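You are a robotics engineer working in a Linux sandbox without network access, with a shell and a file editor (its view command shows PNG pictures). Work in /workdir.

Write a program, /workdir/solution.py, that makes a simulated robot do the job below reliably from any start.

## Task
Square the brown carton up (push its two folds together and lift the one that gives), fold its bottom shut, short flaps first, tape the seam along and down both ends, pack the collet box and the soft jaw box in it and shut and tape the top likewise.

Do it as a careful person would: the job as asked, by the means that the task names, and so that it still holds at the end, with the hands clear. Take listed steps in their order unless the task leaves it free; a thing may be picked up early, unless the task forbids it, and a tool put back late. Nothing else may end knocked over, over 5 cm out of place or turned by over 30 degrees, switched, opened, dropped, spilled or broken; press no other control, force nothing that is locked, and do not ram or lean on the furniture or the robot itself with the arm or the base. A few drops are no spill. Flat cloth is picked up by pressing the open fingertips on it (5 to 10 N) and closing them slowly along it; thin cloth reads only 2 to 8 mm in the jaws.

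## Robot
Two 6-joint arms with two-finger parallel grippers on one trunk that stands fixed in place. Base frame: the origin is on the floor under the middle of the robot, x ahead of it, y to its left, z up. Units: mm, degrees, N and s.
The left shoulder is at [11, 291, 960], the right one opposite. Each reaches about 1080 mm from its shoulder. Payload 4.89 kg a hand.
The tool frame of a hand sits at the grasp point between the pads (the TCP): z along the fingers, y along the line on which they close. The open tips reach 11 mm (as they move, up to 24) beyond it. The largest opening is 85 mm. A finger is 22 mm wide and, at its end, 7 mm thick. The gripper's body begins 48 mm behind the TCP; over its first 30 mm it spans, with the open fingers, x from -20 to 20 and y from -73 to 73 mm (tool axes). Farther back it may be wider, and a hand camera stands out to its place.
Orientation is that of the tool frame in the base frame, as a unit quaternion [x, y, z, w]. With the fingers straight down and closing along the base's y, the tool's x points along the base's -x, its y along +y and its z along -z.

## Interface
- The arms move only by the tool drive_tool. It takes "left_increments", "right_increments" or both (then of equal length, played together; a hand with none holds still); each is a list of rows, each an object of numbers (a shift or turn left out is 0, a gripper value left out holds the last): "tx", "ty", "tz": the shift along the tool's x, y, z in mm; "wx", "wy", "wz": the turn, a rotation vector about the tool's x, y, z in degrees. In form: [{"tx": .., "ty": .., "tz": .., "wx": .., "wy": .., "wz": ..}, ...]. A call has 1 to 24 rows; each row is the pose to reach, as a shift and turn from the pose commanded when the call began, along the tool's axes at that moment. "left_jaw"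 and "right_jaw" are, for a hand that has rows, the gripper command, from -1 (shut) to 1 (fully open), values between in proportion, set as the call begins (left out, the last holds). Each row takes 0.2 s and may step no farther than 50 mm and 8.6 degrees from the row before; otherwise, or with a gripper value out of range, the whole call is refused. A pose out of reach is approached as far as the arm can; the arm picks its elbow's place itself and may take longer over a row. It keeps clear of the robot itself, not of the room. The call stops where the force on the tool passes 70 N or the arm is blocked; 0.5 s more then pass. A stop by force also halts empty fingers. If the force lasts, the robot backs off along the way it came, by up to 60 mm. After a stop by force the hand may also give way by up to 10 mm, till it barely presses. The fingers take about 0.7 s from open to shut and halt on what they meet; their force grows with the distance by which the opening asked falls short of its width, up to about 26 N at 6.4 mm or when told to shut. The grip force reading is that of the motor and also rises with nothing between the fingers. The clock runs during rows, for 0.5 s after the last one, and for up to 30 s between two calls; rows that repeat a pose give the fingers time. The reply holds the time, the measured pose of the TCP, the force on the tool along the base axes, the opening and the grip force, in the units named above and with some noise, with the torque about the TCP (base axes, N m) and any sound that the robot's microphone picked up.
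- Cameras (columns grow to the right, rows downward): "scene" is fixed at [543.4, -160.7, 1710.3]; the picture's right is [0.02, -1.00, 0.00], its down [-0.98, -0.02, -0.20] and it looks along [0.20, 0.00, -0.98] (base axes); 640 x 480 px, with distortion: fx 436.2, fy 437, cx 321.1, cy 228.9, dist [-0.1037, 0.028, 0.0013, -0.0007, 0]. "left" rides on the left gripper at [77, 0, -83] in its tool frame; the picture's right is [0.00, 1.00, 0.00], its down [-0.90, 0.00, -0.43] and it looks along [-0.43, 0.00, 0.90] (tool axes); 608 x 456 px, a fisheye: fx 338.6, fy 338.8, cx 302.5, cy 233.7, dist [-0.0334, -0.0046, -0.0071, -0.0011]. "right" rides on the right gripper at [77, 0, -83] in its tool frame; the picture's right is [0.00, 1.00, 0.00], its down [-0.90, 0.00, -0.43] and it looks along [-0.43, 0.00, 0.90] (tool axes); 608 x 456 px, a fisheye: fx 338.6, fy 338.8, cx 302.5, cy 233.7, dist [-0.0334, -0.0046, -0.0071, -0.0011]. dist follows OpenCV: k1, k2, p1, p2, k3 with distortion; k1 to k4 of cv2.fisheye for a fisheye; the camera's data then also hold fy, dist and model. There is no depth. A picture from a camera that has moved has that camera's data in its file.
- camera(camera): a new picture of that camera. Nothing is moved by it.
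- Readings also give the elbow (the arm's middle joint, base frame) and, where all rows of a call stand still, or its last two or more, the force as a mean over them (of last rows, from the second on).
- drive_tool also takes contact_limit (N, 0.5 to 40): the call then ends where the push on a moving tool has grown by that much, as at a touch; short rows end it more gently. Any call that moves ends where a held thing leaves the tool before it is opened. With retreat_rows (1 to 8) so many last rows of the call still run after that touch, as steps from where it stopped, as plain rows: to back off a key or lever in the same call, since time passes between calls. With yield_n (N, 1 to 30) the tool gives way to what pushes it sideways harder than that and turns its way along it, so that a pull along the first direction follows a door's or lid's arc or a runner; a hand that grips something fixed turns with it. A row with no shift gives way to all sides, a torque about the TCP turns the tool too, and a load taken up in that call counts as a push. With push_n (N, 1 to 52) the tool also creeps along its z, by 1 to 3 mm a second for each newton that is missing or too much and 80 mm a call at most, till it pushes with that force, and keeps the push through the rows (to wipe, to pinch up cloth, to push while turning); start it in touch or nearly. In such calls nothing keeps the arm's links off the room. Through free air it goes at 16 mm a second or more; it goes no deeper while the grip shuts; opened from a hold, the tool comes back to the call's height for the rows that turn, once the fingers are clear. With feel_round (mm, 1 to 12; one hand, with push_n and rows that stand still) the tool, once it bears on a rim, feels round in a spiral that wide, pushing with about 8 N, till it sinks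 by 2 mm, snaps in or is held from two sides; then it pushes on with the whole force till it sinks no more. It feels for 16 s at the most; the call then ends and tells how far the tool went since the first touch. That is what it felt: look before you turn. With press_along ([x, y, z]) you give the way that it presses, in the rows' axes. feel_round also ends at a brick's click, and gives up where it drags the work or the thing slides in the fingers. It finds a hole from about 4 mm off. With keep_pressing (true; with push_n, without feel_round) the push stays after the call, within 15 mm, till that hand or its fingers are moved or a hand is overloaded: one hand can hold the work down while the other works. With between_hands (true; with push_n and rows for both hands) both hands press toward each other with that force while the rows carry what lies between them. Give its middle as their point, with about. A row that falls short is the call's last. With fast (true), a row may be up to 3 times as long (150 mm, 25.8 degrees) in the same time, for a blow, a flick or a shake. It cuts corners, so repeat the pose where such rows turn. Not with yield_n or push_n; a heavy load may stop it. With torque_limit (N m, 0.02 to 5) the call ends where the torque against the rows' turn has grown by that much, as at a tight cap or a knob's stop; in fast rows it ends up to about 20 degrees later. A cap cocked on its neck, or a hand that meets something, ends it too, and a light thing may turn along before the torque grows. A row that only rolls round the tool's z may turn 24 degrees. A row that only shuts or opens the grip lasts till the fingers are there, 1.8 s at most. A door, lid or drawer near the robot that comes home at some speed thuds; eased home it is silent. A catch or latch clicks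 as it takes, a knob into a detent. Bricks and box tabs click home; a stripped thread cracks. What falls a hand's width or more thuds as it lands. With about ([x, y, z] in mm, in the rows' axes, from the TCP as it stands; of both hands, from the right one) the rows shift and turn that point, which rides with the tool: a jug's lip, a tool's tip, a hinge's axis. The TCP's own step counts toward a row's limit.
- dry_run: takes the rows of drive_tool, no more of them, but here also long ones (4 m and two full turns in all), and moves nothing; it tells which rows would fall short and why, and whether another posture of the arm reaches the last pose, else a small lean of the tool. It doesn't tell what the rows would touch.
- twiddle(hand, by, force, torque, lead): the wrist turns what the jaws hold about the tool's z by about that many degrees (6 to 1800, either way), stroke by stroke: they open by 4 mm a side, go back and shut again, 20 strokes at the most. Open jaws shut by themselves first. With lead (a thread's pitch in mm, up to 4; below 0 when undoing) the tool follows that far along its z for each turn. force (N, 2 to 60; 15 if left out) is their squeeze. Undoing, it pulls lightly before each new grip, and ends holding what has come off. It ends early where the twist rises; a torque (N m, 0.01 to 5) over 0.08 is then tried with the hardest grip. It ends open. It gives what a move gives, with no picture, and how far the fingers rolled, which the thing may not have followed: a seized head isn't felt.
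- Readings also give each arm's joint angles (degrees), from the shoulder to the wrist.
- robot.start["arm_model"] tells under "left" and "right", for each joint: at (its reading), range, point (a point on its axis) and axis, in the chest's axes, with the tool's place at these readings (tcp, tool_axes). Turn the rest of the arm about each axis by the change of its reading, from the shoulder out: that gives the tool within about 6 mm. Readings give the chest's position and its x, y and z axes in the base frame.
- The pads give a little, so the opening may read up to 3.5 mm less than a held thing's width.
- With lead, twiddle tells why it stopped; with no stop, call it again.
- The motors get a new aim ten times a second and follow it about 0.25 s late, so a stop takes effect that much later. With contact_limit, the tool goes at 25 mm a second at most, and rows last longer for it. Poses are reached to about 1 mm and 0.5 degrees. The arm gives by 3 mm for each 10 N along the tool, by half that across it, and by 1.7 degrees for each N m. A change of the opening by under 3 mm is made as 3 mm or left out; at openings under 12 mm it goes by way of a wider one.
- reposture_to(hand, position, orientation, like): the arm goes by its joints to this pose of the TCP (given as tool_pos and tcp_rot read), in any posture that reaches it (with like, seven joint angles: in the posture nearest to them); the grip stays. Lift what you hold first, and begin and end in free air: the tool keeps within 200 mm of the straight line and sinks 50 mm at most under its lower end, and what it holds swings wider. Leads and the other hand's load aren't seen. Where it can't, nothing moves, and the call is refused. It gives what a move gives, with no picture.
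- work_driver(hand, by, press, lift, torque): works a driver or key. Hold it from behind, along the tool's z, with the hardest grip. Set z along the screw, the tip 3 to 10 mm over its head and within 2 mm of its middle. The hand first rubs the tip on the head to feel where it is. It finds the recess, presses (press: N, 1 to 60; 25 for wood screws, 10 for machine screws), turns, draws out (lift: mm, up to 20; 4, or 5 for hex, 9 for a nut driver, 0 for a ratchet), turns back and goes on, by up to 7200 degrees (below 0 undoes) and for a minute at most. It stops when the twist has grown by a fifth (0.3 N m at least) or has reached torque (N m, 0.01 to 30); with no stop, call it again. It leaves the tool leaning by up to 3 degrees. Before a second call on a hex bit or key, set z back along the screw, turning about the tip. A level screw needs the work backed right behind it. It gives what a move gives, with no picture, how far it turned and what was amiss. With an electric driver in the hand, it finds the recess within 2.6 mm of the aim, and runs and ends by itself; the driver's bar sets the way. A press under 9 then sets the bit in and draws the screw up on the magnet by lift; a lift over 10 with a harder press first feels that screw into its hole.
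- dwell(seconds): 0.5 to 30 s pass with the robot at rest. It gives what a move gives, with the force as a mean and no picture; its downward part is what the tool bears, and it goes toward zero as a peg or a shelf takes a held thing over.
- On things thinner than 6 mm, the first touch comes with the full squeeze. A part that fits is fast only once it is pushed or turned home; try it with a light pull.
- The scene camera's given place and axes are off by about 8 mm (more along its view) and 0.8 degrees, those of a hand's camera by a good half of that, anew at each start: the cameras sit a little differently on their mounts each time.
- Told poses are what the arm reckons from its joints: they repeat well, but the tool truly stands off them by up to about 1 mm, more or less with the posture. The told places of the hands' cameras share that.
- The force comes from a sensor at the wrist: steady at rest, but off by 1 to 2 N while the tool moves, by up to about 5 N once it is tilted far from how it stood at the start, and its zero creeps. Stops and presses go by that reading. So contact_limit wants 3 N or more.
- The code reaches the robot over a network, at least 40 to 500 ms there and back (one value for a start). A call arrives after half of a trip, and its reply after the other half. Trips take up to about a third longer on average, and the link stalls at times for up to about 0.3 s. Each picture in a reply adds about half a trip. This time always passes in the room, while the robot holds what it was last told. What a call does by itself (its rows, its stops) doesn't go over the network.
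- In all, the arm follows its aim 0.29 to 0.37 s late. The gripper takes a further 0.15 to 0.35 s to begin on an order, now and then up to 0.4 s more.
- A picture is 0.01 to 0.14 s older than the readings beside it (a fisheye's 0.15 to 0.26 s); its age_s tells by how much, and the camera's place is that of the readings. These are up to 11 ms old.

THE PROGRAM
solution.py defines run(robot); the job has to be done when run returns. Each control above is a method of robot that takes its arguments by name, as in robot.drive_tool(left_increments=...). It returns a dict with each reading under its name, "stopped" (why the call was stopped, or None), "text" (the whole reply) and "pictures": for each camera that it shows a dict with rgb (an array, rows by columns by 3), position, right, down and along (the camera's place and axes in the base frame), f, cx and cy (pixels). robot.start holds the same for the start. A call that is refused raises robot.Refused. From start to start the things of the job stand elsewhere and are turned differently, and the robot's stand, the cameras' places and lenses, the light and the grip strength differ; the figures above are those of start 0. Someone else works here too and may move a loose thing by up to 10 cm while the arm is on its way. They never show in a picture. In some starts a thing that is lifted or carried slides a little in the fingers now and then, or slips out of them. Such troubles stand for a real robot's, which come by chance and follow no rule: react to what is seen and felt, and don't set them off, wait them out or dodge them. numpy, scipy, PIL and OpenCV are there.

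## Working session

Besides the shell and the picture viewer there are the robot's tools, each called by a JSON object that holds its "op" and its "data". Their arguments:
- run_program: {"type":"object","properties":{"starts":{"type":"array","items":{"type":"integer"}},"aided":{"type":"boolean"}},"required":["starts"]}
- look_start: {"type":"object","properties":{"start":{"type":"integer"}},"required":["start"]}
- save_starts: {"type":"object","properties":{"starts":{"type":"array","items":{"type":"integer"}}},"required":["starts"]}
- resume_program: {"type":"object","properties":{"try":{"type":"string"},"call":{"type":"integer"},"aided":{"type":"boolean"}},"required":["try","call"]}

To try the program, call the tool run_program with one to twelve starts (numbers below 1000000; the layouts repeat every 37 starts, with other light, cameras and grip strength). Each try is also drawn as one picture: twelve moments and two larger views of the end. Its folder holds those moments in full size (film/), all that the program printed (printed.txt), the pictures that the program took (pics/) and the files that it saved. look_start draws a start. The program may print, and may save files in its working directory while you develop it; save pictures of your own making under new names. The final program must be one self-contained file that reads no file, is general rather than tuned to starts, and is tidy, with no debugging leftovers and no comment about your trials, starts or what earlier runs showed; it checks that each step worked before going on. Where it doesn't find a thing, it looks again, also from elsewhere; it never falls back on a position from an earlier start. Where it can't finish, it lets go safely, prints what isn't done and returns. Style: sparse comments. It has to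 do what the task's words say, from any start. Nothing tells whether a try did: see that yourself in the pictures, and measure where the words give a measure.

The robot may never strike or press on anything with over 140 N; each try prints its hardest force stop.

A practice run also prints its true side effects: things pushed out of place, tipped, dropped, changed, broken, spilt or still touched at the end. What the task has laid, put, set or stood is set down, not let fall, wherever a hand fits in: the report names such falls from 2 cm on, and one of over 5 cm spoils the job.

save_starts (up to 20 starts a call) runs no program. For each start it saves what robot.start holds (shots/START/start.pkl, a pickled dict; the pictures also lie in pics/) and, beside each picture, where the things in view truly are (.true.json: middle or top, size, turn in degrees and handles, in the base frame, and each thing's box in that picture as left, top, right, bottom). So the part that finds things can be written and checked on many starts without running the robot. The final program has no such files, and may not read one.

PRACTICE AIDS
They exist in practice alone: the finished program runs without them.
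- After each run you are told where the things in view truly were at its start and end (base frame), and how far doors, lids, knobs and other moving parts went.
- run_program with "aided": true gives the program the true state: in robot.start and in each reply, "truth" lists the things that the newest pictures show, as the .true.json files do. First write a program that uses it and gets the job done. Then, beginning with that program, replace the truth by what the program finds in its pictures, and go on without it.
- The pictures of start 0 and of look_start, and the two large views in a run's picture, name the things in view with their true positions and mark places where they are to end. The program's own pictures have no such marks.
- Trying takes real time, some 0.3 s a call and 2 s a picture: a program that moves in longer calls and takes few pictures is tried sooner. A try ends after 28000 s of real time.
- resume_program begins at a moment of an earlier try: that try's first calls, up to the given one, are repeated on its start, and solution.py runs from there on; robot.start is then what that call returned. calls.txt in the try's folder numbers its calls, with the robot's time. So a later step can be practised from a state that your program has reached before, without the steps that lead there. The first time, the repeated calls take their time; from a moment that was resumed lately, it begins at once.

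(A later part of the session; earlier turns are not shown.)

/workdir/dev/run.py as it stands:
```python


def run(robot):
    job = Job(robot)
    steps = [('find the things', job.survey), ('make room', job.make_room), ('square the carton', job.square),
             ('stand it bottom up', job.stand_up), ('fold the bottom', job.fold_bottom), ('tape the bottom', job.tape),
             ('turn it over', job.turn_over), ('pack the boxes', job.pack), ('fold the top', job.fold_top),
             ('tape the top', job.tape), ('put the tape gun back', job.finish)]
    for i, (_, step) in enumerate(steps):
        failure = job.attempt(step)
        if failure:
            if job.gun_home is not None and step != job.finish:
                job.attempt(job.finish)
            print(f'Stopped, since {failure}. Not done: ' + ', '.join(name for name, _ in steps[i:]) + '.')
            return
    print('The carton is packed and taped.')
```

```bash
cd /workdir; sed -n 420,808p dev/job.py
```

```text
            SAY(self, 'squeezed')
            gives = squeeze() > 10
            if gives:
                rise = [at(*step) for step in ((6, 19), (9, 16), (13, 11), (20, 5), (30, 2), (40, 0))]
                arms.move(step=7, **paths(rise))
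                SAY(self, 'risen')
                gives = squeeze() < 22
                if not gives:
                    arms.move(step=7, **paths([at(angle) for angle in (30, 20, 10)]))
            if not gives:
                arms.move(step=8, **beside)
                return False
        arms.move(step=7, **paths([at(angle) for angle in (*range(20, 121, 10), 125) if angle > (first or 40)]))
        SAY(self, 'lifted')
        arms.wait(SET_TIME)
        arms.move(right=[at(angle)['right'] for angle in (110, 95, 85)], step=12)
        arms.move(left=[left(-115, 3, 50), left(-200, 90, 50)], right=[right(140, 130), right(160, 190)], step=12)
        self.carton = self.carton._replace(xy=foot[:2], corner=87.)
        return True

    def square(self):
        for _ in range(5):
            if self.carton.corner < 8:
                self.slide_flat()
            if self.lift_fold():
                xy, a = self.carton.xy, self.carton.ways[0][:2]
                self.see_carton(others=[self.carton._replace(xy=xy + a * WIDE * cosd(c), corner=c) for c in (2, 25, 45, 65)])
                if abs(self.carton.corner - 90) < 7:
                    return
        raise Trouble('the carton does not stay square')

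    # ------------------------------------------------------------ turning

    def handle(self, yaw, turning):
        """Takes the carton between the hands, turns its near side up if asked, and sets it on the work spot."""
        arms, start = self.arms, self.carton
        goal = (start.turned() if turning else start)._replace(xy=self.spot, yaw=yaw)
        first, last = (-55., 35.) if turning else (CARRY_SWING, CARRY_SWING)
        arms.come_down(start.centre[2] + 60, {'left': 0, 'right': 60}, **pinch(start.centre, start.yaw, first, 45))
        arms.move(step=8, **paths([pinch(start.centre, start.yaw, first, gap) for gap in (8, 3, -2, -2)]))
        SAY(self, 'pinched')
        if min(SIDES[h] * arms.force(h) @ start.ways[0] for h in HANDS) < 5:
            arms.move(step=8, **pinch(start.centre, start.yaw, first, 45))
            raise Trouble('the hands do not bear on the carton')
        height = TABLE + 155 if turning else start.centre[2] + 12
        steps = [pinch(np.array([*(start.xy + (goal.xy - start.xy) * s), height]), start.yaw + (yaw - start.yaw) * s,
                       first + (last - first) * s, -2) for s in np.linspace(0, 1, 16 if turning else 6)]
        if arms.move(step=14, twist=6, carrying=HANDS, **paths(steps + [pinch(goal.centre + UP * 8, yaw, last, -2)])):
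            SAY(self, 'carried')
            arms.move(step=4, **pinch(goal.centre - UP, yaw, last, -2))
            arms.move(step=8, **paths([pinch(goal.centre, yaw, last, gap) for gap in (6, 30)]))
        else:
            arms.move(**{h: shifted(arms.aim[h], SIDES[h] * goal.ways[0] * 40) for h in HANDS})
        arms.move(**pinch(goal.centre + UP * 50, yaw, CARRY_SWING, 40))
        self.carton = goal
        self.see_carton(others=[start._replace(xy=goal.xy)] if turning else ())

    def turn_to(self, turns):
        for _ in range(8):
            carton = self.carton
            yaw = TURN_YAW if carton.turns < turns else WORK_YAW
            placed_well = abs(carton.yaw - yaw) < 6 and np.linalg.norm(carton.xy - self.spot) < 25
            if placed_well and carton.turns == turns:
                return
            self.handle(yaw, placed_well)
        raise Trouble('the carton does not stand as it should')

    def stand_up(self):
        self.turn_to(1)

    def turn_over(self):
        self.turn_to(3)

    # ------------------------------------------------------------ the flaps

    def at_short_flaps(self, fold, gap=0.):
        a, lean = self.carton.ways[0], np.interp(fold, (110, 165), (25, 10))
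        return {h: on_flap(self.carton.centre + s * a * (LONG + BOARD / 2) + UP * (HIGH - 3.5), s * a, fold,
                           leaning(s * a, lean), gap=gap) for h, s in SIDES.items()}

    def at_long_flaps(self, fold, gap=0., radius=52., face=1):
        """The right hand at the near flap, the left at the far one."""
        a, v = self.carton.ways
        return {h: on_flap(self.carton.centre - s * v * (WIDE + BOARD / 2) + UP * (HIGH + .5), -s * v, fold,
                           leaning(s * a, 30), radius, gap, face) for h, s in SIDES.items()}

    def bend_flaps(self, at, folds, lead=0, **options):
        """Bends two flaps through the folds, the left hand's ahead by `lead`, and lets the creases take a set."""
        arms = self.arms

        def both(fold, gap=0.):
            return {**at(fold, gap), 'left': at(min(fold + lead, max(folds)), gap)['left']}

        steps = [both(fold) for fold in folds]
        arms.come_down(self.carton.centre[2] + ON_FLAPS + 45, {h: 0 for h in HANDS}, **both(folds[0], 22))
        bent = arms.move(step=8, **paths(steps), **options) and min(np.linalg.norm(arms.force(h)) for h in HANDS) > 2
        SAY(self, f'bent {bent}')
        if bent:
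            arms.wait(SET_TIME)
        reached = int(np.argmin([np.linalg.norm(step['right'][0] - arms.aim['right'][0]) for step in steps]))
        back = [fold for fold in folds[:reached][::-2] if abs(fold) >= .4 * abs(folds[reached])] or folds[:1]
        arms.move(step=15, **paths([at(fold) for fold in back] + [at(back[-1], 25)]))
        return bent

    def expect(self, near=None, short=None, far=None):
        """Looks at the carton, whose flaps should now rest at these folds."""
        before = self.carton
        folds = (near, short, far, short)
        self.carton = before._replace(upper=tuple(old if new is None else new for old, new in zip(before.upper, folds)))
        return self.see_carton(others=[before])

    def tuck(self):
        """The right hand holds both short flaps down while the left creases the far flap over them."""
        arms, centre, (a, v) = self.arms, self.carton.centre, self.carton.ways
        hold = upright(centre - v * 35 + UP * (HIGH + 7), self.carton.yaw - 90)
        corner = centre + v * (WIDE + BOARD / 2) - a * (LONG - 11) + UP * HIGH

        def on_corner(fold):
            way = UP * cosd(fold) - v * sind(fold)
            return corner + way * 60, axes(a * cosd(40) - way * sind(40), -a * sind(40) - way * cosd(40))

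        first = self.carton.upper[2]
        arms.come_down(centre[2] + ON_FLAPS + 45, {'left': 50, 'right': 85},
                       left=backed(on_corner(first), 50), right=backed(hold, 50))
        arms.move(left=on_corner(first), right=hold, step=8)
        arms.grip(4, left=0)
        SAY(self, f"pinched {arms.width('left')}")
        pinched = abs(arms.width('left') - BOARD) < 2
        if pinched:
            arms.move(left=[on_corner(fold) for fold in np.linspace(first, 63, 14)], step=10)
        arms.move(right=backed(hold, 110))
        if pinched:
            arms.wait(SET_TIME)
            arms.move(left=[on_corner(fold) for fold in (55, 45, 35)], step=10)
        arms.grip(left=30)
        arms.move(left=backed(arms.aim['left'], 55), step=15)
        self.expect(short=85, far=33)

    def shut(self, short_fold):
        """Short flaps that cannot be bent far enough to stay flat are tucked under the far flap."""
        for attempt in range(4):
            near, right, far, left = self.carton.upper
            if min(near, far) > 42:
                return
            if min(right, left) < 55:
                self.bend_flaps(self.at_short_flaps, range(0, short_fold + 1, short_fold // 15))
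                self.expect(short=SPRING * short_fold)
                if min(self.carton.upper[1::2]) < 55:
                    continue
            if self.carton.upper[2] < 20 and (attempt or SPRING * short_fold < 85):
                self.tuck()
            near, _, far, _ = self.carton.upper
            lead = 60 if far - near > 15 else 0
            first = int(min(near, far - lead) // 10 * 10)
            if self.bend_flaps(self.at_long_flaps, range(first, 91, 10), lead, contact_limit=16):
                self.expect(52, 89, 52)
            else:
                self.see_carton()
        if min(self.carton.upper) < 42:
            raise Trouble('the flaps do not fold')

    def fold_bottom(self):
        self.shut(150)

    def fold_top(self):
        self.shut(120)      # farther would meet the boxes

    # ------------------------------------------------------------ packing

    def splay(self):
        """Bends the long flaps outward to make room for the hand."""
        for _ in range(3):
            if max(self.carton.upper[::2]) < -15:
                return
            self.bend_flaps(lambda fold, gap=0.: self.at_long_flaps(fold, gap, 58., -1), range(0, -51, -10))
            self.expect(near=-25, far=-25)
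        raise Trouble('the long flaps do not stay open')

    def put_in(self, name):
        """Sets a box down crosswise in the carton, tilted a little to keep the knuckles off the end."""
        arms, centre, (a, v) = self.arms, self.carton.centre, self.carton.ways
        side = -1 if sum(taken.sum() for taken in self.packed.values()) >= 0 else 1
        self.take_box(name)
        size = self.boxes[name][1]
        middle = centre + a * side * 35 + v * 6 + UP * (size[2] / 2 - FLOOR + 5)
        down = placed(middle, turn(v, -12 * side) @ leaning(-v, 0), [8, 0, size[2] / 2 - 3])
        over = shifted(down, UP * (FLOOR + ON_FLAPS + 15))
        if arms.travel(over[0][2], left=over, carrying=['left']):
            if arms.move(left=shifted(down, UP * 10), step=8, contact_limit=8, carrying=['left']):
                self.set_down(down, size[1] + 14)
        SAY(self, f"put {arms.aim['left'][0] - down[0]}")
        self.put_back()
        arms.move(left=shifted(arms.aim['left'], UP * (over[0][2] - arms.aim['left'][0][2])), step=20)

    def see_inside(self):
        self.go_home('right')
        view = self.view_from('left', above('left', self.carton.xy, self.carton.yaw - 90, 260))
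        keep(self.arms, 'inside', view.data)
        stretches = {name: box_inside(view, name, self.carton) for name in BOXES}
        self.packed = {name: stretch for name, stretch in stretches.items() if stretch is not None}
        LOG(self, 'inside', self.packed)

    def pack(self):
        self.splay()
        for _ in range(7):
            self.see_inside()
            if not self.loose_boxes():
                return
            self.put_in(self.loose_boxes()[0])
            self.see_carton()
        raise Trouble('a box is not in the carton')

    # ------------------------------------------------------------ the tape gun

    def see_gun(self):
        for attempt in range(6):
            found = find_gun(self.view_from('right', above('right', self.gun, 200 + 25 * (attempt % 3), 260 + 35 * (attempt % 3))))
            self.gun, rest = found or self.search(find_gun, 'tape gun')
            LOG(self, 'gun', found, truth(self.arms).get('red tape gun', {}).get('centre'), truth(self.arms).get('red tape gun', {}).get('yaw'))
            if found and rest == 'side':
                return
            if found and rest != 'wrong side':
                self.tip_gun(rest)
        raise Trouble('the tape gun is not seen lying on its side')

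    def tip_gun(self, rest):
        """Tips a gun that stands on edge onto its side; a level push would only slide it."""
        arms, pose = self.arms, lying_gun(*self.gun, rest)
        start, end = (located(pose, [*HUB[:2], z]) for z in (-50, 40))
        poses = self.stroke('right', [(*start[:2], 0), (*end[:2], 0)], start[2] + 27, 0)
        arms.travel(self.passing(), jaws={'right': 0}, right=shifted(poses[0], UP * 60))
        if arms.move(right=poses[0], step=8, contact_limit=6):
            arms.move(right=shifted(poses[-1], UP * 40), step=10, contact_limit=15)
        arms.move(right=shifted(arms.aim['right'], UP * 50))

    def holds_gun(self):
        return abs(self.arms.width('right') - HANDLE) < 6

    def note_gun_home(self):
        if self.gun_home is None:
            self.gun_home = self.gun

    def grip_handle(self, grip):
        arms = self.arms
        arms.travel(TABLE + 130, jaws={'right': 70}, right=shifted(grip, UP * 50))
        if arms.move(right=grip, step=10, contact_limit=6):
            arms.grip(5, right=0)
            if self.holds_gun():
                self.note_gun_home()
                return True
        self.leave_handle()
        return False

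    def leave_handle(self):
        self.gun_grip = None
        self.arms.grip(right=70)
        self.arms.move(right=raised('right', backed(self.arms.aim['right'], 25), self.arms.aim['right'][0][2] + 70))

    def slide_gun(self, goal):
        """By the end of its handle, which reaches farthest; a gun that lies askew is first slid back by its roll."""
        place, R = compose(lying_gun(*self.gun), END_GRIP)
        grips = [grip for grip in ((place, level(-skew) @ R) for skew in range(0, 41, 4)) if slack('right', grip) > 8]
        if grips and gun_near(self.gun, goal, 200, 50):
            if self.grip_handle(grips[0]):
                self.arms.move(right=compose(lying_gun(*goal), END_GRIP), step=12, twist=3)
                self.leave_handle()
                self.gun = goal
            return
        start, end = (located(lying_gun(*pose), HUB) for pose in (self.gun, goal))
        end = toward(SHOULDER[:2], end[:2], 960)
        path = [(*start[:2], 0), (*toward(end, start[:2], 100), 0), (*end, wrap(goal[2] - self.gun[2]))]
        if self.drag('right', path, start[2], 76):
            self.note_gun_home()
            self.gun = goal

    def within_reach(self, grip, spare, spread):
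        """The pose of the gun, near its home, where the hand reaches this grip."""
        home = self.gun if self.gun_home is None else self.gun_home

        def cost(change):
            pose = home + change
            lacks = spare - slack('right', compose(lying_gun(*pose), grip)), 70 - inside(self.table, pose)
            return np.linalg.norm(change / spread) + np.maximum(lacks, 0).sum()
        return home + min((np.array([x, y, spin], float) for x in range(-200, 1, 10) for y in (-30, 0, 30)
                           for spin in range(-40, 1, 4)), key=cost)

    def gun_path(self, lying):
        """From just off the table to upright beside the carton."""
        a = heading(WORK_YAW)
        lifted = shifted(lying, UP * 60)
        ready = compose(gun_upright(np.array([*self.spot, TABLE + 150]) + a * 220, -a, READY_ANGLE), TAPING_GRIP)
        return [lifted] + swing('right', lifted, ready)

    def see_grip(self):
        """Measures how the gun sits in the hand, from its red hub."""
        view, hand = self.view('right'), self.arms.pose('right')

        def hub(p):
            return blocks(disc(compose(hand, inverse(handle_grip(*p[:3]))), HUB + [0, p[3], 0], HUB_RADIUS, .1))
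        p, agree, against = max((fit([view], hub, [GRIP_ALONG, GRIP_LEAN + droop, 1, 2], [10, 10, .7, 4], 'red', None, spacing=8.)
                                 for droop in (2, 12)), key=lambda f: f[1])
        LOG(self, 'grip', p, agree, against, {k: truth(self.arms).get('red tape gun', {}).get(k) for k in ('yaw', 'tilt')})
        if agree > 12:
            self.gun_grip = handle_grip(*p[:3])
        return agree > 12 and abs(p[0] - GRIP_ALONG) < 20 and abs(p[1] - GRIP_LEAN) < 16

    def take_gun(self):
        for _ in range(10):
            self.see_gun()
            grip = compose(lying_gun(*self.gun), TAPING_GRIP)
            goal = self.within_reach(TAPING_GRIP, 25, [50, 50, 30])
            if slack('right', grip) < 10 or not gun_near(self.gun, goal, 120, 35):
                self.slide_gun(goal)
            elif self.grip_handle(grip):
                self.gun_grip = TAPING_GRIP
                if self.arms.move(right=self.gun_path(grip), step=35, twist=8, carrying=['right']):
                    self.arms.wait()
                    if self.see_grip():
                        return
                self.lay_gun_down()
        raise Trouble('the tape gun could not be taken')

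    def lay_gun_down(self):
        arms = self.arms
        lying = compose(lying_gun(*self.gun), self.gun_grip)
        path = self.gun_path(lying)[::-1] + [shifted(lying, UP * 40)]
        if arms.width('right') > 8 and arms.move(right=path, step=35, twist=8, carrying=['right']):
            arms.move(right=shifted(lying, -UP * 3), step=5, contact_limit=12)
            SAY(self, f"laid {arms.aim['right'][0] - lying[0]}")
        self.leave_handle()

    def tape(self):
        for _ in range(3):
            self.take_gun()
            try:
                self.see_carton(('left',))
                Taping(self).run()
            finally:
                self.lay_gun_down()
                views = self.expect(90, 90, 90)
            for view in views: keep(self.arms, 'taped', view.data)
            if all([tape_shows(view, self.carton) for view in views]):
                self.carton = self.carton._replace(upper=(90, 90, 90, 90))
                return
        raise Trouble('the tape does not cover the seam and both ends')

    def return_gun(self):
        goal = self.within_reach(END_GRIP, 8, [30, 30, 24])
        for _ in range(6):
            self.see_gun()
            if gun_near(self.gun, goal, 15, 5):
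                return
            self.slide_gun(goal)
        raise Trouble('the tape gun is not back in its place')

    # ------------------------------------------------------------ the whole

    def withdraw(self):
        """Sets down what the hands hold and takes them out of the way."""
        arms = self.arms
        arms.settle(*HANDS)
        self.put_back()
        if self.gun_grip is not None:
            self.lay_gun_down()
        arms.grip(**{h: arms.width(h) + 12 for h in HANDS})
        for h in HANDS:
            with suppress(Trouble):
                arms.move(**{h: backed(arms.aim[h], 30)}, step=10)
        self.go_home(*HANDS)

    def attempt(self, step):
        """Tries a step up to three times. Returns what stood in the way, or None once it is done."""
        failure = None
        for _ in range(3):
            try:
                if failure and self.carton and self.carton.corner > 8:
                    self.make_room()
                    self.see_carton()
                return step()
            except (Trouble, self.arms.robot.Refused) as trouble:
                LOG(self, 'TROUBLE', trouble)
                failure = str(trouble)
            with suppress(Trouble, self.arms.robot.Refused):
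                self.withdraw()
        return failure

    def finish(self):
        self.return_gun()
        self.go_home(*HANDS)
```

```bash
cd /workdir; cat dev/vision.py dev/find.py
```

```text
# ---------------------------------------------------------------- pictures

TABLE, TABLE_DEPTH = 740., 700.
TABLE_COLOUR = np.array([104., 142., 177.])
COLOURS = {     # ranges of hue from, hue to, saturation from, saturation to
    'table': [(185, 240, .17, 1)], 'card': [(12, 50, .17, .56)], 'brown': [(12, 45, .17, 1), (45, 50, .17, .5)],
    'yellow': [(42, 100, .5, 1), (52, 100, .22, 1)], 'green': [(115, 180, .25, 1)],
    'red': [(-25, 12, .35, 1)], 'warm': [(-25, 47, .25, 1)]}


class View:
    """A picture, balanced on the table's colour, and its camera."""

    def __init__(self, name, picture, mounts):
        self.name, self.data, self.mounts = name, picture, mounts
        self.size = picture['rgb'].shape[1::-1]
        self.rgb = picture['rgb'].astype(np.float32) / 255
        patch = self.sample(self.rgb, level_grid(np.array([650., 0., TABLE]), np.eye(3), 450, 450, 10))
        hue, saturation, value = cv2.split(cv2.cvtColor(patch, cv2.COLOR_RGB2HSV))
        blue = (hue > 180) & (hue < 240) & (saturation > .17)
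        if blue.sum() > 40:
            blue &= value > .75 * np.percentile(value[blue], 85)
            self.rgb *= (TABLE_COLOUR / 255 / np.median(patch[blue], axis=0)).astype(np.float32)
        self.hsv = cv2.cvtColor(cv2.GaussianBlur(self.rgb, (0, 0), .6), cv2.COLOR_RGB2HSV)

    def frame(self):
        told = np.column_stack([self.data[k] for k in ('right', 'down', 'along')])
        mount = self.mounts[self.name]
        return self.data['position'] + told @ mount[:3], told @ Rotation.from_rotvec(mount[3:], degrees=True).as_matrix()

    def project(self, points):
        eye, R = self.frame()
        x, y, z = np.moveaxis((points - eye) @ R, -1, 0)
        c, k = self.data, self.data['dist']
        if c['model'] == 'fisheye':
            r = np.hypot(x, y) + 1e-9
            t = np.arctan2(r, z)
            t2 = np.minimum(t, 1.2) ** 2
            s = t * (1 + t2 * (k[0] + t2 * (k[1] + t2 * (k[2] + t2 * k[3])))) / r
            x, y = x * s, y * s
        else:
            x, y = x / np.maximum(z, 1.), y / np.maximum(z, 1.)
            r2 = np.minimum(x * x + y * y, 1.8)
            s = 1 + r2 * (k[0] + r2 * (k[1] + r2 * k[4]))
            x, y = (x * s + 2 * k[2] * x * y + k[3] * (r2 + 2 * x * x),
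                    y * s + k[2] * (r2 + 2 * y * y) + 2 * k[3] * x * y)
        return np.stack([c['f'] * x + c['cx'], c['fy'] * y + c['cy']], -1)

    def shows(self, points):
        q = self.project(points)
        return ((q > 2) & (q < np.array(self.size) - 3)).all(-1)

    def mask(self, colour):
        hue, saturation, value = cv2.split(self.hsv)
        within = [((hue - first) % 360 <= last - first) & (saturation >= least) & (saturation <= most)
                  for first, last, least, most in COLOURS[colour]]
        return (np.any(within, axis=0) & (value > (.3 if colour == 'table' else .16))).astype(np.float32)

    def sample(self, image, points):
        return pixels(image, self.project(points))


def pixels(image, q):
    q = q.astype(np.float32)
    flat = q.reshape(1, -1, 2) if q.ndim == 2 else q
    return cv2.remap(image, flat, None, cv2.INTER_LINEAR).reshape(q.shape[:-1] + image.shape[2:])


def level_grid(centre, R, half_x, half_y, step):
    x, y = np.meshgrid(np.arange(-half_x, half_x + 1e-6, step), np.arange(-half_y, half_y + 1e-6, step))
    return centre + x[..., None] * R[:, 0] + y[..., None] * R[:, 1]


# ---------------------------------------------------------------- fitting shapes made of blocks

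def blocks(parts):
    return tuple(np.array(column, float) for column in zip(*parts))


def hits(shape, eye, points):
    centres, Rs, halves = shape
    origin = np.einsum('mi,mij->mj', eye - centres, Rs)
    way = np.einsum('ni,mij->nmj', points - eye, Rs) + 1e-9
    a, b = (-halves - origin) / way, (halves - origin) / way
    return (np.minimum(a, b).max(-1) < np.maximum(a, b).min(-1)).any(-1)


def on_blocks(shape, index, local):
    centres, Rs, halves = shape
    return centres[index] + np.einsum('nij,nj->ni', Rs[index], local * halves[index])


def outline(view, shape, spacing):
    """Points of the blocks' edges on the outline in this view, and the way out of the shape at each."""
    index, local, along = [], [], []
    for i, half in enumerate(shape[2]):
        for k in range(3):
            n = int(2 * half[k] / spacing)
            for s in (np.arange(n) + .5) * 2 / max(n, 1) - 1:
                for corner in ((1, 1), (1, -1), (-1, 1), (-1, -1)):
                    index.append(i)
                    local.append(np.insert(np.array(corner, float), k, s))
                    along.append(shape[1][i][:, k])
    index, local = np.array(index), np.array(local)
    eye = view.frame()[0]
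    points = on_blocks(shape, index, local)
    out = np.cross(along, points - eye)
    out /= np.linalg.norm(out, axis=1, keepdims=True) + 1e-9
    covered = [hits(shape, eye, points + out * d) for d in (-5, -.3, .3, 5)]
    out[covered[2]] *= -1
    keep = (covered[0] == covered[1]) & (covered[2] == covered[3]) & (covered[1] != covered[2]) & view.shows(points)
    return index[keep], local[keep], np.array(along)[keep], out[keep]


def edges_near(view, field, points, along, out, reach):
    """Where the field falls through zero across each edge: pixels, normals, and which were found."""
    q = view.project(points)
    tangent, outward = view.project(points + along) - q, view.project(points + out) - q
    normal = tangent[:, ::-1] * [1, -1] / (np.linalg.norm(tangent, axis=1, keepdims=True) + 1e-9)
    scale = (normal * outward).sum(1)
    normal *= np.sign(scale)[:, None]
    span = max(2., reach * np.median(np.abs(scale)))
    t = np.arange(-span - 4, span + 4.01, .5)
    profile = pixels(field, q[:, None] + t[:, None] * normal[:, None])
    i = np.arange(8, len(t) - 8)
    falls = ((profile[:, i] > 0) & (profile[:, i + 1] <= 0)
             & (sum(profile[:, i - d] for d in (3, 5, 7)) > 1.5) & (sum(profile[:, i + d] for d in (4, 6, 8)) < -1.5))
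    best = i[np.where(falls, np.abs(t[i]), 1e3).argmin(1)]
    before, after = profile[np.arange(len(q)), best], profile[np.arange(len(q)), best + 1]
    shift = t[best] + .5 * before / np.maximum(before - after, 1e-6)
    wrong = (profile[:, len(t) // 2 - 7] < -.5) | (profile[:, len(t) // 2 + 7] > .5)
    return q + shift[:, None] * normal, normal, falls.any(1), wrong


def contrast(view, colour, ground):
    thing = view.mask(colour)
    return cv2.GaussianBlur(thing - (view.mask(ground) if ground else 1 - thing), (0, 0), .8)


def fit(views, model, guess, spread, colour, ground='table', cameras=(), spacing=10.):
    """Fits model(parameters) to its outline on the table, and with it the mounts of the named cameras.
    Returns the parameters, the count of outline points that agree, and the share that contradict."""
    fields = [contrast(view, colour, ground) for view in views]
    mounts, guess, n = views[0].mounts, np.array(guess, float), len(guess)
    prior = np.concatenate([guess] + [np.zeros(6)] * len(cameras))
    sigma = np.concatenate([spread] + [np.array([4, 4, 5, .5, .5, .5]) * (2 if c == 'scene' else 1) for c in cameras])
    x = np.concatenate([guess] + [mounts[c] for c in cameras])
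    found = []

    def misses(y):
        mounts.update({c: y[n + 6 * i:n + 6 * i + 6] for i, c in enumerate(cameras)})
        shape = model(y[:n])
        return np.concatenate([((view.project(on_blocks(shape, index, local)) - q) * normal).sum(1)
                               for view, index, local, q, normal in found])

    for reach, soft in ((24, 8.), (14, 4.), (8, 2.), (4, 1.), (3, .8)):
        shape, found, against = model(x[:n]), [], 0
        for view, field in zip(views, fields):
            index, local, along, out = outline(view, shape, spacing)
            if len(index):
                q, normal, ok, wrong = edges_near(view, field, on_blocks(shape, index, local), along, out, reach)
                found.append((view, index[ok], local[ok], q[ok], normal[ok]))
                against += wrong.sum()
        if sum(len(f[1]) for f in found) < 8:
            return guess, 0, 1.
        for _ in range(3):
            r = misses(x)
            J = np.column_stack([(misses(x + d) - r) / .02 for d in np.eye(len(x)) * .02])
            w = .3 / (1 + (r / soft) ** 2)
            x = x - np.linalg.solve(J.T @ (J * w[:, None]) + np.diag(sigma ** -2.), J.T @ (w * r) + (x - prior) / sigma ** 2)
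    agree = int((np.abs(misses(x)) < 1.5).sum())
    return x[:n], agree, against / (agree + against + 1e-9)


# ---------------------------------------------------------------- the things

LONG, WIDE, HIGH, BOARD, FLAP = 100., 70., 50.5, 3.5, 70.      # half inside sizes, board, flap length
ON_FLAPS, ON_BOTTOM, ON_SIDE = HIGH + FLAP, HIGH + 2.5, WIDE + BOARD      # heights of the carton's middle
FLOOR = 45.     # the inside floor below the carton's middle
BOXES = {'collet box': ('green', np.array([105., 48., 36.])), 'soft jaw box': ('yellow', np.array([90., 55., 40.]))}


def level(yaw):
    return turn(UP, yaw)


def carton_blocks(centre, R, corner=90., upper=(0, 0, 0, 0), lower=(0, 0, 0, 0)):
    """R holds the long way, the way across and the tube's axis. Flaps: near, right, far, left."""
    a, b, c = R.T
    slant = a * cosd(corner) + b * sind(corner)
    parts = []
    for i, (along, half, middle) in enumerate(((a, LONG, -slant * WIDE), (slant, WIDE, a * LONG),
                                               (-a, LONG, slant * WIDE), (-slant, WIDE, -a * LONG))):
        out, height = np.cross(along, c), HIGH - 4 * (i % 2)
        middle = centre + middle + out * BOARD / 2
        parts.append((middle, np.column_stack([along, c, out]), (half, height, BOARD / 2)))
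        for end, fold in ((c, upper[i]), (-c, lower[i])):
            way = end * cosd(fold) - out * sind(fold)
            parts.append((middle + end * height + way * FLAP / 2, np.column_stack([along, way, np.cross(along, way)]),
                          (half - 3, FLAP / 2, BOARD / 2)))
    return blocks(parts)


def lying_carton(x, y, yaw, corner, **flaps):
    """On a long wall, with the `upper` flaps on the near side."""
    a = heading(yaw)
    centre = np.array([x, y, TABLE + BOARD + WIDE * sind(corner)])
    return carton_blocks(centre, np.column_stack([a, UP, np.cross(a, UP)]), corner, **flaps)


class Carton(NamedTuple):
    xy: np.ndarray
    yaw: float
    turns: int = 0      # quarter turns since it lay flat
    corner: float = 2.
    upper: tuple = (0, 0, 0, 0)
    lower: tuple = (0, 0, 0, 0)

    @property
    def centre(self):
        return np.array([*self.xy, TABLE + (ON_SIDE, ON_FLAPS, ON_SIDE, ON_BOTTOM)[self.turns]])

    @property
    def top(self):
        return self.centre[2] + (HIGH + FLAP * max(cosd(self.upper).max(), 0) if self.turns % 2 else ON_SIDE)

    @property
    def ways(self):
        """Along it to the right, and across it away from the robot."""
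        return heading(self.yaw), heading(self.yaw + 90)

    def turned(self):
        swapped = self._replace(upper=self.lower, lower=self.upper) if self.turns % 2 else self
        return swapped._replace(turns=self.turns + 1)

    def shape(self, p):
        if self.turns % 2:
            return carton_blocks(np.array([*p[:2], self.centre[2]]), level(p[2]), p[3], p[4:], self.lower)
        return lying_carton(*p[:4], upper=p[4:], lower=self.lower)

    def fitted(self, views, spacing=10.):
        p, agree, against = fit(views, self.shape, [*self.xy, self.yaw, self.corner, *self.upper],
                                [40, 40, 15, 8, 12, 12, 12, 12], 'brown', spacing=spacing)
        return self._replace(xy=p[:2], yaw=p[2], corner=p[3], upper=tuple(p[4:])), agree, against


def box_blocks(x, y, yaw, size):
    return blocks([((x, y, TABLE + size[2] / 2), level(yaw), size / 2)])


# The gun's frame: x from the handle to the nose, z along the roller, down as it lies.
HUB, ROLLER = np.array([36., -9., -24.]), np.array([143., 51., 0.])
HUB_RADIUS, ROLL_RADIUS, GRASP = 35.8, 53., np.array([-88., 18., 0.])
RESTS = {       # the ways it can lie: turn about the handle, rise of the nose, height
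    'side': (180, 0, 29.), 'wrong side': (0, 0, 27.), 'roll': (90, 22, 48.), 'roller': (-90, 7, 45.)}


def disc(pose, centre, radius, half_thickness):
    p, R = pose
    return [(p + R @ centre, R @ level(k), (radius, radius * np.tan(np.radians(7.5)), half_thickness))
            for k in range(0, 180, 15)]


def lying_gun(x, y, yaw, rest='side'):
    roll, pitch, height = RESTS[rest]
    return np.array([x, y, TABLE + height]), level(yaw) @ turn([0, -1, 0], pitch) @ turn([1, 0, 0], roll)


def gun_blocks(pose):
    p, R = pose
    return blocks(disc(pose, HUB * [1, 1, 0], ROLL_RADIUS, 24.) + [(p + R @ GRASP, R, (62, 10, 15)), (p + R @ ROLLER, R, (11, 11, 24))])


# ---------------------------------------------------------------- finding things

CELL = 4.


def overhead(height):
    return level_grid(np.array([760., -40., TABLE + height]), np.eye(3), 680, 760, CELL)


def patches(mask, grid, close, shrink):
    """Outlines in base x, y of the patches of an overhead mask, the largest first."""
    mask = mask.astype(np.uint8)
    for kind, size in ((cv2.MORPH_CLOSE, close), (cv2.MORPH_OPEN, shrink)):
        mask = cv2.morphologyEx(mask, kind, cv2.getStructuringElement(cv2.MORPH_ELLIPSE, (size, size)))
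    outlines = [np.float32(c[:, 0] * CELL + grid[0, 0, :2])
                for c in cv2.findContours(mask, cv2.RETR_EXTERNAL, cv2.CHAIN_APPROX_NONE)[0]]
    return sorted(outlines, key=cv2.contourArea, reverse=True)


def rectangles(view, colour, height, least_area):
    """x, y, yaw of the long side, length and width of each patch of a colour."""
    grid = overhead(height)
    for patch in patches(view.sample(view.mask(colour), grid) > .5, grid, 3, 3)[:4]:
        if cv2.contourArea(patch) > least_area:
            (x, y), (length, width), yaw = cv2.minAreaRect(patch)
            yield (x, y, yaw, length, width) if length > width else (x, y, yaw + 90, width, length)


def flat_carton(p):
    return lying_carton(*p, 2.)


def slot_darkness(view, x, y, yaw):
    """How plainly the slots between the upper flaps show where this pose has them."""
    grid = level_grid(np.array([x, y, TABLE + 12]) + heading(yaw) * (40 - WIDE), level(yaw), 14, 110, 2)
    grid = grid[np.abs(np.arange(-110, 111, 2)) > 60]
    value = view.sample(view.hsv[..., 2], grid)
    return np.mean(np.median(value, axis=1) - value[:, 3:-3].min(1))


def find_flat(view):
    for x, y, yaw, _, _ in rectangles(view, 'card', 10, 35000):
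        (x, y, yaw), agree, against = fit([view], flat_carton, [x, y, yaw], [50, 50, 20], 'brown')
        guess = max((x, y, yaw), (x, y, yaw + 180), key=lambda p: slot_darkness(view, *p))
        pose, agree, against = fit([view], flat_carton, guess, [50, 50, 20], 'brown')
        if agree > 30 and against < .45:
            return Carton(pose[:2], wrap(pose[2]))


def find_opened(view):
    """Roughly where the opened carton stands."""
    return next((np.array(r[:2]) for r in rectangles(view, 'brown', 90, 20000)), None)


def box_inside(view, name, carton):
    """The stretch that a box takes up along the carton's floor, if it shows there."""
    colour, size = BOXES[name]
    grid = level_grid(carton.centre + UP * (size[2] - FLOOR), level(carton.yaw), LONG, WIDE, 2)
    seen = view.sample(view.mask(colour), grid) > .5
    if seen.sum() * 4 > .4 * size[1] * size[2]:
        return np.percentile(np.nonzero(seen)[1], [1, 99]) * 2 - LONG


def tape_shows(view, carton):
    """Whether the tape shows along this hand's half of the seam and down its end."""
    out, across = carton.ways[0] * SIDES[view.name], heading(carton.yaw + carton.corner)
    points = carton.centre + UP * ON_BOTTOM + np.array(
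        [out * s for s in range(10, 91, 20)] + [out * (LONG + BOARD) - UP * s for s in (13, 30, 50)])
    saturation = view.sample(view.hsv[..., 1], points[:, None] + np.arange(-56, 57, 2)[:, None] * across)
    beside = np.median(np.hstack([saturation[:, :11], saturation[:, -11:]]), axis=1)
    LOG(None, 'taped', (np.median(saturation[:, 20:-20], axis=1) - beside) * 100)
    return (np.median(saturation[:, 20:-20], axis=1) > beside + .1).all()


def find_box(view, name):
    """x, y, yaw and the size as it lies."""
    colour, size = BOXES[name]
    for x, y, yaw, _, _ in rectangles(view, colour, 25, 1500):
        fits = [(fit([view], lambda p: box_blocks(*p, s), [x, y, yaw], [50, 50, 20], colour, spacing=5.), s)
                for s in (size, size[[0, 2, 1]])]
        (pose, agree, against), lying = max(fits, key=lambda f: f[0][1] * (1 - f[0][2]) * (1.15 if f[1] is size else 1))
        if agree > 28 and against < .2:
            return pose, lying


def find_gun(view):
    """x, y, yaw, and what it rests on."""
    fits = []
    for x, y, way, length, width in rectangles(view, 'red', 35, 1500):
        for yaw, rest in product((way, way + 180), RESTS) if length > 1.5 * width else ():
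            guess = [x, y] - (lying_gun(0, 0, yaw, rest)[1] @ GRASP)[:2]
            pose, agree, against = fit([view], lambda p: gun_blocks(lying_gun(*p, rest)), [*guess, yaw], [50, 50, 20], 'warm')
            if agree > 18 and against < .35:
                fits.append((agree * (1 - against), np.array([*pose[:2], wrap(pose[2])]), rest))
    return max(fits, key=lambda f: f[0])[1:] if fits else None


def find_table(view):
    """The outlines of the table top and of the leaflet that stands on it."""
    grid = overhead(0)
    _, saturation, value = cv2.split(view.sample(view.hsv, grid))
    blue = (view.sample(view.mask('table'), grid) > .5) & (np.abs(saturation - .43) < .11) & (np.abs(value - .67) < .15)
    top = patches(blue | (view.sample(view.mask('brown'), grid) > .5), grid, 3, 9)
    if top and cv2.contourArea(top[0]) > 1.5e5:
        seen = np.vstack(patches(blue & filled(top[0], grid), grid, 1, 9))
        white = patches((saturation < .2) & (value > .6) & filled(cv2.convexHull(seen), grid), grid, 5, 3)
        return squared_off(seen), cv2.convexHull(white[0]) if white else None


def squared_off(seen):
    """The table's rectangle, from the outline of the part in sight and its front edge."""
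    def on_front_edge(R):
        depth = seen @ R[:, 1]
        return (depth < depth.min() + 2 * CELL).sum()
    R = max((level(WORK_YAW + skew)[:2, :2] for skew in range(-20, 21)), key=on_front_edge)
    (left, front), (right, back) = (seen @ R).min(0), (seen @ R).max(0)
    back = min(back, front + TABLE_DEPTH)
    return np.float32(np.array([[left, front], [right, front], [right, back], [left, back]]) @ R.T)


def filled(outline_xy, grid):
    return cv2.fillPoly(np.zeros(grid.shape[:2], np.uint8), [np.int32((outline_xy - grid[0, 0, :2]) / CELL)], 1) > 0


def inside(outline_xy, point):
    """How far a point lies inside an outline; negative outside."""
    return cv2.pointPolygonTest(outline_xy, (float(point[0]), float(point[1])), True)
```

```bash
cd /workdir; cat dev/dbg.py dev/tail.py dev/final.py dev/plan.py; grep -n -E "STOP|carried|pinched|carton|TROUBLE|==" runs/051_start230/log.txt | cut -c1-220 | head -70
```

```text
# ---- dev only
np.set_printoptions(precision=1,suppress=True,linewidth=200)
NCALL=[0]; _print=print
def log(*a):
    with open('log.txt','a') as f: _print(*a,file=f)
def DEBUG(arms,reply):
    if reply['stopped'] and 'as much as was asked' not in reply['stopped']: log('  STOP t',reply['clock'],reply['stopped'][:70])
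    for k in reply:
        if (' hand' in k and not k.startswith('stopped')) or ('heard' in k and reply[k].replace('rip','').strip(', ')): log('  MSG t',reply['clock'],k[:60],str(reply[k])[:170])
def truth(b): return {t['name'].replace('brown carton ','').replace('brown ',''):t for t in b.read.get('truth',[])}
def angles(b):
    T=truth(b); c=T.get('carton',{})
    if not T: return ''
    return ' '.join(f"{''.join(w[0] for w in k.split())}={t['now']:.0f}" for k,t in sorted(T.items()) if 'now' in t and abs(t['now'])>1.5 and abs(t['now']-90)>1.5 and k not in ('back wall','right wall'))+f" c={c.get('centre')} y={c.get('yaw')} t={c.get('tilt')}".replace('.0','')
def keep(b,tag,pic):
    import pickle
    pickle.dump({'pic':pic,'truth':b.read.get('truth'),'poses':{h:b.pose(h) for h in HANDS},'w':{h:b.width(h) for h in HANDS}},open(f'k{NCALL[0]:03d}_{tag}.pkl','wb')); NCALL[0]+=1
def LOG(job,tag,*a):
    extra=''
    if tag in('carton',) and truth(job.arms):
        T=truth(job.arms); w=[T.get(k,{}).get('centre') for k in ('left wall','right wall')]
        extra=f"| true {(np.array(w[0])+w[1])[:2]/2 if None not in w else ''} {angles(job.arms)}"
    log(tag,f"t{job.arms.read['clock']:.0f} n{job.arms.robot.n}" if job else '',*[np.round(x,2) if isinstance(x,float) else x for x in a],extra)
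    if tag=='TROUBLE': _print(tag,job.arms.read['clock'],*a)
def SAY(job,tag):
    b=job.arms; M=level(job.carton.yaw).T
    log(' ',tag,f"t{b.read['clock']:.0f}",'L',M@b.force('left'),'R',M@b.force('right'),angles(b))
class Counted:
    def __init__(s,r,n): s.r=r; s.n=n; s.start=r.start; s.Refused=r.Refused
    def __getattr__(s,k):
        f=getattr(s.r,k)
        def g(**kw):
            s.n+=1; return f(**kw)
        return g
def run(robot):
    import pickle,traceback
    robot=Counted(robot,0); job=Job(robot); first=0
    if RESUME:
        st=pickle.load(open(RESUME,'rb')); first=st.pop('step'); robot.n=st.pop('calls'); job.arms.aim=st.pop('aim'); job.__dict__.update(st)
        job.carton=job.carton and Carton(*job.carton)
    def mark(i):
        st={k:v for k,v in job.__dict__.items() if k!='arms'}; st.update(step=i,calls=robot.n,aim=job.arms.aim,carton=job.carton and tuple(job.carton))
        pickle.dump(st,open(f's{i}.pkl','wb')); log('==',i,(PLAN+['end'])[i],'call',robot.n)
    for i,step in list(enumerate(PLAN))[first:LAST]:
        mark(i)
        try:
            f=job.attempt(getattr(job,step))
            if f: print('GAVE UP in',step,f); break
        except Exception as e:
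            log(traceback.format_exc()); print('GAVE UP in',step,repr(e)); break
    else: mark(i+1); print('all done')
import re,ast
src=''.join(open('/workdir/dev/'+f).read() for f in ('base.py','vision.py','find.py','poses.py','job.py','run.py'))
out=[l for l in src.split('\n') if not re.match(r'\s*(for view in views: )?(DEBUG|LOG|SAY|keep)\(',l)]
src='\n'.join(out).replace("all([tape_shows(view, self.carton) for view in views])","all(tape_shows(view, self.carton) for view in views)")
ast.parse(src); assert not re.search(r'DEBUG|LOG|SAY|truth',src)
open('/workdir/solution.py','w').write(src); print(len(out),'lines')
PLAN=['survey','make_room','square','stand_up','fold_bottom','tape','turn_over','pack','fold_top','tape','finish']
1:== 0 survey call 0
4:== 1 make_room call 24
13:== 2 square call 57
20:carton t226 n85 0 [664.6 -71.  -42.4  86.6  -0.1   0.7  -0.    1.5] 116 0.0 | true [665.5 -71.5] lw=86 c=[662, -69, 742] y=-42 t=0
21:== 3 stand_up call 85
22:  pinched t240 L [-14.8  -1.2   0.4] R [14.7  0.5 -0.3] lw=86 c=[662, -69, 743] y=-42 t=0
23:  carried t243 L [-11.2   7.   -0.1] R [12.7 -6.9 -1.5] lw=88 c=[669, -60, 750] y=-72 t=0
24:carton t252 n97 0 [668.4 -59.7 -72.1  88.8   0.3   0.3  -0.    1.8] 121 0.03 | true [669. -61.]  c=[668, -60, 742] y=-72 t=0
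25:  pinched t266 L [-14.5   0.5   0.1] R [14.1  0.2  0.1]  c=[669, -60, 742] y=-72 t=0
26:  carried t272 L [-14.1   0.6  -0.2] R [14.2 -0.1  2.9]  c=[601, -83, 868] y=-72 t=90
27:  STOP t 274.6 stopped in row 4 (right hand): the held thing left the tool; the comma
28:carton t283 n110 1 [670.5 -62.  -71.9  88.3  -1.4  -3.1   0.6   1.8] 115 0.03 | true [669. -62.]  c=[600, -83, 861] y=-72 t=90
29:  pinched t297 L [-14.2   0.1   0.6] R [13.8  0.  -1. ]  c=[601, -85, 862] y=-72 t=90
30:  carried t299 L [-13.3  -5.1  -1.1] R [12.4  5.9  0.2]  c=[617, -114, 870] y=-45 t=90
31:carton t309 n122 1 [669.2 -61.8 -45.   88.2  -1.4  -3.1   0.2   1.8] 108 0.0 | true [668. -62.]  c=[617, -113, 861] y=-45 t=90
32:== 4 fold_bottom call 122
34:carton t339 n133 1 [670.6 -64.1 -45.1  89.   -0.9  87.1  -0.4  86.4] 118 0.06 | true [670. -64.]  c=[618, -114, 861] y=-45 t=90
36:carton t369 n143 1 [676.  -57.5 -37.5  90.1  50.3  89.   51.   89.6] 197 0.06 | true [676.  -58.5] bbf=51 fbf=50 lw=88 c=[631, -114, 861] y=-37 t=90
37:== 5 tape call 143
40:carton t406 n157 1 [677.9 -59.2 -37.5  88.   66.7  89.3  51.   89.6] 146 0.05 | true [676.  -58.5] bbf=51 fbf=50 lw=88 c=[631, -114, 861] y=-37 t=90
46:  STOP t 435.9 stopped in row 3 (left hand): the held thing left the tool; the comman
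62:carton t508 n198 1 [682.2 -59.7 -35.4  89.1  85.1  90.   85.2  90. ] 122 0.04 | true [681.5 -59.5] lw=88 c=[638, -117, 861] y=-35 t=90
65:== 6 turn_over call 198
66:  pinched t521 L [-14.4  -2.5   0.6] R [13.9  2.3  0. ] lw=88 c=[639, -118, 863] y=-35 t=90
67:  carried t525 L [-11.2   6.3  -1.3] R [11.9 -7.  -1.2] lw=88 c=[599, -83, 870] y=-71 t=90
68:  STOP t 527.5 stopped in row 3 (right hand): the held thing left the tool; the comma
69:carton t535 n211 1 [667.  -60.1 -71.7  86.5  85.   90.   90.4  90. ] 97 0.08 | true [667.  -60.5] lw=88 c=[598, -81, 861] y=-71 t=90
70:  pinched t548 L [-14.7  -1.   -0.2] R [15.   1.   0.6] lw=88 c=[598, -82, 862] y=-71 t=90
71:  carried t558 L [-14.1  -0.2   0.3] R [15.2  0.3  2.1] lw=88 c=[670, -61, 894] y=-72 t=179
72:  STOP t 561.3 stopped in row 4 (right hand): the held thing left the tool; the comma
73:carton t570 n225 2 [668.9 -61.1 -72.   92.1  -1.3   1.9   0.8   1.9] 143 0.02 | true [669.5 -61.5] lw=88 c=[669, -59, 885] y=-72 t=180
74:  pinched t584 L [-15.8   0.5   1.6] R [16.4 -1.3  0. ] lw=88 c=[669, -60, 886] y=-72 t=180
75:  STOP t 588.0 stopped in row 11 (right hand): the held thing left the tool; the comm
76:carton t595 n236 2 [654.8 -59.4 -84.9  92.2  -1.6   2.    0.6   1.7] 124 0.02 | true [655.5 -59. ] lw=88 c=[655, -57, 885] y=-84 t=180
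77:  pinched t608 L [-14.5   1.8  -0.5] R [14.5 -1.3 -0.3] lw=88 c=[655, -57, 885] y=-85 t=180
78:  carried t611 L [-15.4  -1.9   0.2] R [14.7  2.1 -0.6] lw=88 c=[669, -59, 893] y=-72 t=180
79:  STOP t 614.0 stopped in row 4 (right hand): the held thing left the tool; the comma
80:carton t621 n249 2 [668.7 -61.1 -71.6  92.1  -1.3   2.3   1.    1.4] 118 0.0 | true [669.5 -60.5] lw=88 c=[669, -58, 885] y=-71 t=180
81:  pinched t635 L [-16.4   1.5   0.2] R [16.7 -1.  -0.5] lw=88 c=[669, -59, 886] y=-72 t=180
82:  STOP t 638.0 stopped in row 9 (right hand): the held thing left the tool; the comma
83:carton t647 n260 2 [623.1 -55.8 -63.1  92.   -1.3   0.6   0.8   2.5] 117 0.0 | true [623.5 -57.5] lw=88 c=[622, -55, 885] y=-63 t=180
84:  pinched t660 L [-16.5   1.2   1.5] R [16.9 -1.  -1.2] lw=88 c=[622, -53, 886] y=-63 t=180
85:  carried t662 L [-15.3   3.6   0.3] R [16.  -3.6 -1.3] lw=88 c=[669, -59, 894] y=-72 t=180
86:carton t671 n272 2 [668.3 -61.3 -72.2  92.   -0.8   2.2   1.    1.3] 121 0.01 | true [669. -61.] lw=88 c=[668, -59, 885] y=-72 t=180
87:  pinched t685 L [-15.7   1.1   1.6] R [16.1 -1.5 -0.6] lw=88 c=[669, -60, 886] y=-72 t=180
88:  carried t695 L [-13.3   1.   -0.8] R [14.4 -1.7  4.1] lw=88 c=[738, -38, 800] y=-73 t=90
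89:carton t706 n285 3 [670.3 -61.  -73.1  92.3   1.3  -4.7   1.3   1.3] 95 0.07 | true [669.5 -61.5] lw=88 c=[738, -38, 792] y=-73 t=90
90:  pinched t720 L [-14.4   2.3   1. ] R [14.  -2.2 -1.2] lw=88 c=[738, -38, 792] y=-73 t=90
91:  carried t722 L [-15.2  -4.8  -0.6] R [14.   4.3  0.4] lw=88 c=[718, -11, 800] y=-46 t=90
92:carton t732 n297 3 [668.9 -60.  -45.1  92.2   1.9   1.3   0.8   1.3] 109 0.03 | true [668.5 -61. ] lw=88 c=[718, -8, 792] y=-45 t=90
93:TROUBLE t732 n297 the carton does not stand as it should 
94:carton t756 n308 3 [669.5 -59.9 -44.9  91.5   1.3   1.1   1.1   1.3] 112 0.03 | true [668.5 -61. ] lw=88 c=[718, -8, 792] y=-45 t=90
95:== 7 pack call 308
97:carton t781 n318 3 [674.1 -54.9 -45.6  91.4 -28.7   0.  -20.5  -0.1] 111 0.11 | true [672.5 -56.5] btf=-27 ftf=-22 lw=88 c=[723, -4, 792] y=-45 t=90
102:carton t854 n342 3 [674.2 -55.  -45.5  91.7 -28.8   0.  -20.8  -4.7] 125 0.09 | true [672.5 -56.5] btf=-27 ftf=-22 lw=88 c=[723, -4, 792] y=-45 t=90
107:carton t912 n364 3 [674.2 -55.  -45.4  91.6 -28.8   1.2 -20.6  -8.3] 132 0.08 | true [672.5 -56.5] btf=-27 ftf=-22 lw=88 c=[722, -4, 792] y=-45 t=90
109:== 8 fold_top call 369
111:carton t961 n381 3 [672.6 -56.5 -45.9  92.5 -25.9  72.  -23.2  72.1] 124 0.07 | true [672.5 -56.5] btf=-26 ftf=-22 ltf=70 lw=88 rtf=69 c=[722, -4, 792] y=-45 t=90
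112:  pinched 3.6 t978 L [ 0.   1.6 -0.4] R [0.3 0.4 2.4] btf=-26 ftf=-23 lw=88 c=[722, -4, 792] y=-45 t=90
113:carton t1004 n396 3 [672.2 -56.7 -46.   92.8 -25.7  86.7  33.3  86.6] 165 0.09 | true [673. -56.] btf=-26 ftf=34 ltf=88 lw=88 rtf=82 c=[723, -4, 792] y=-46 t=90
115:carton t1035 n407 3 [675.2 -53.5 -44.9  93.6  50.6  89.6  51.   89.6] 211 0.05 | true [675.  -54.5] btf=51 ftf=51 ltf=88 lw=88 rtf=88 c=[724, -2, 792] y=-45 t=90
116:== 9 tape call 407
119:carton t1072 n421 3 [676.5 -55.2 -44.7  93.4  50.5  90.3  50.8  89.6] 114 0.04 | true [675.  -54.5] btf=51 ftf=51 ltf=88 lw=88 rtf=88 c=[724, -2, 792] y=-45 t=90
125:  STOP t 1102.9 stopped in row 3 (left hand): the held thing left the tool; the comman
141:carton t1175 n462 3 [676.5 -54.6 -45.5  92.5  91.8  90.   92.4  89.7] 107 0.08 | true [676. -55.] lw=88 c=[725, -3, 792] y=-45 t=90
144:== 10 finish call 462
146:== 11 end call 466
```

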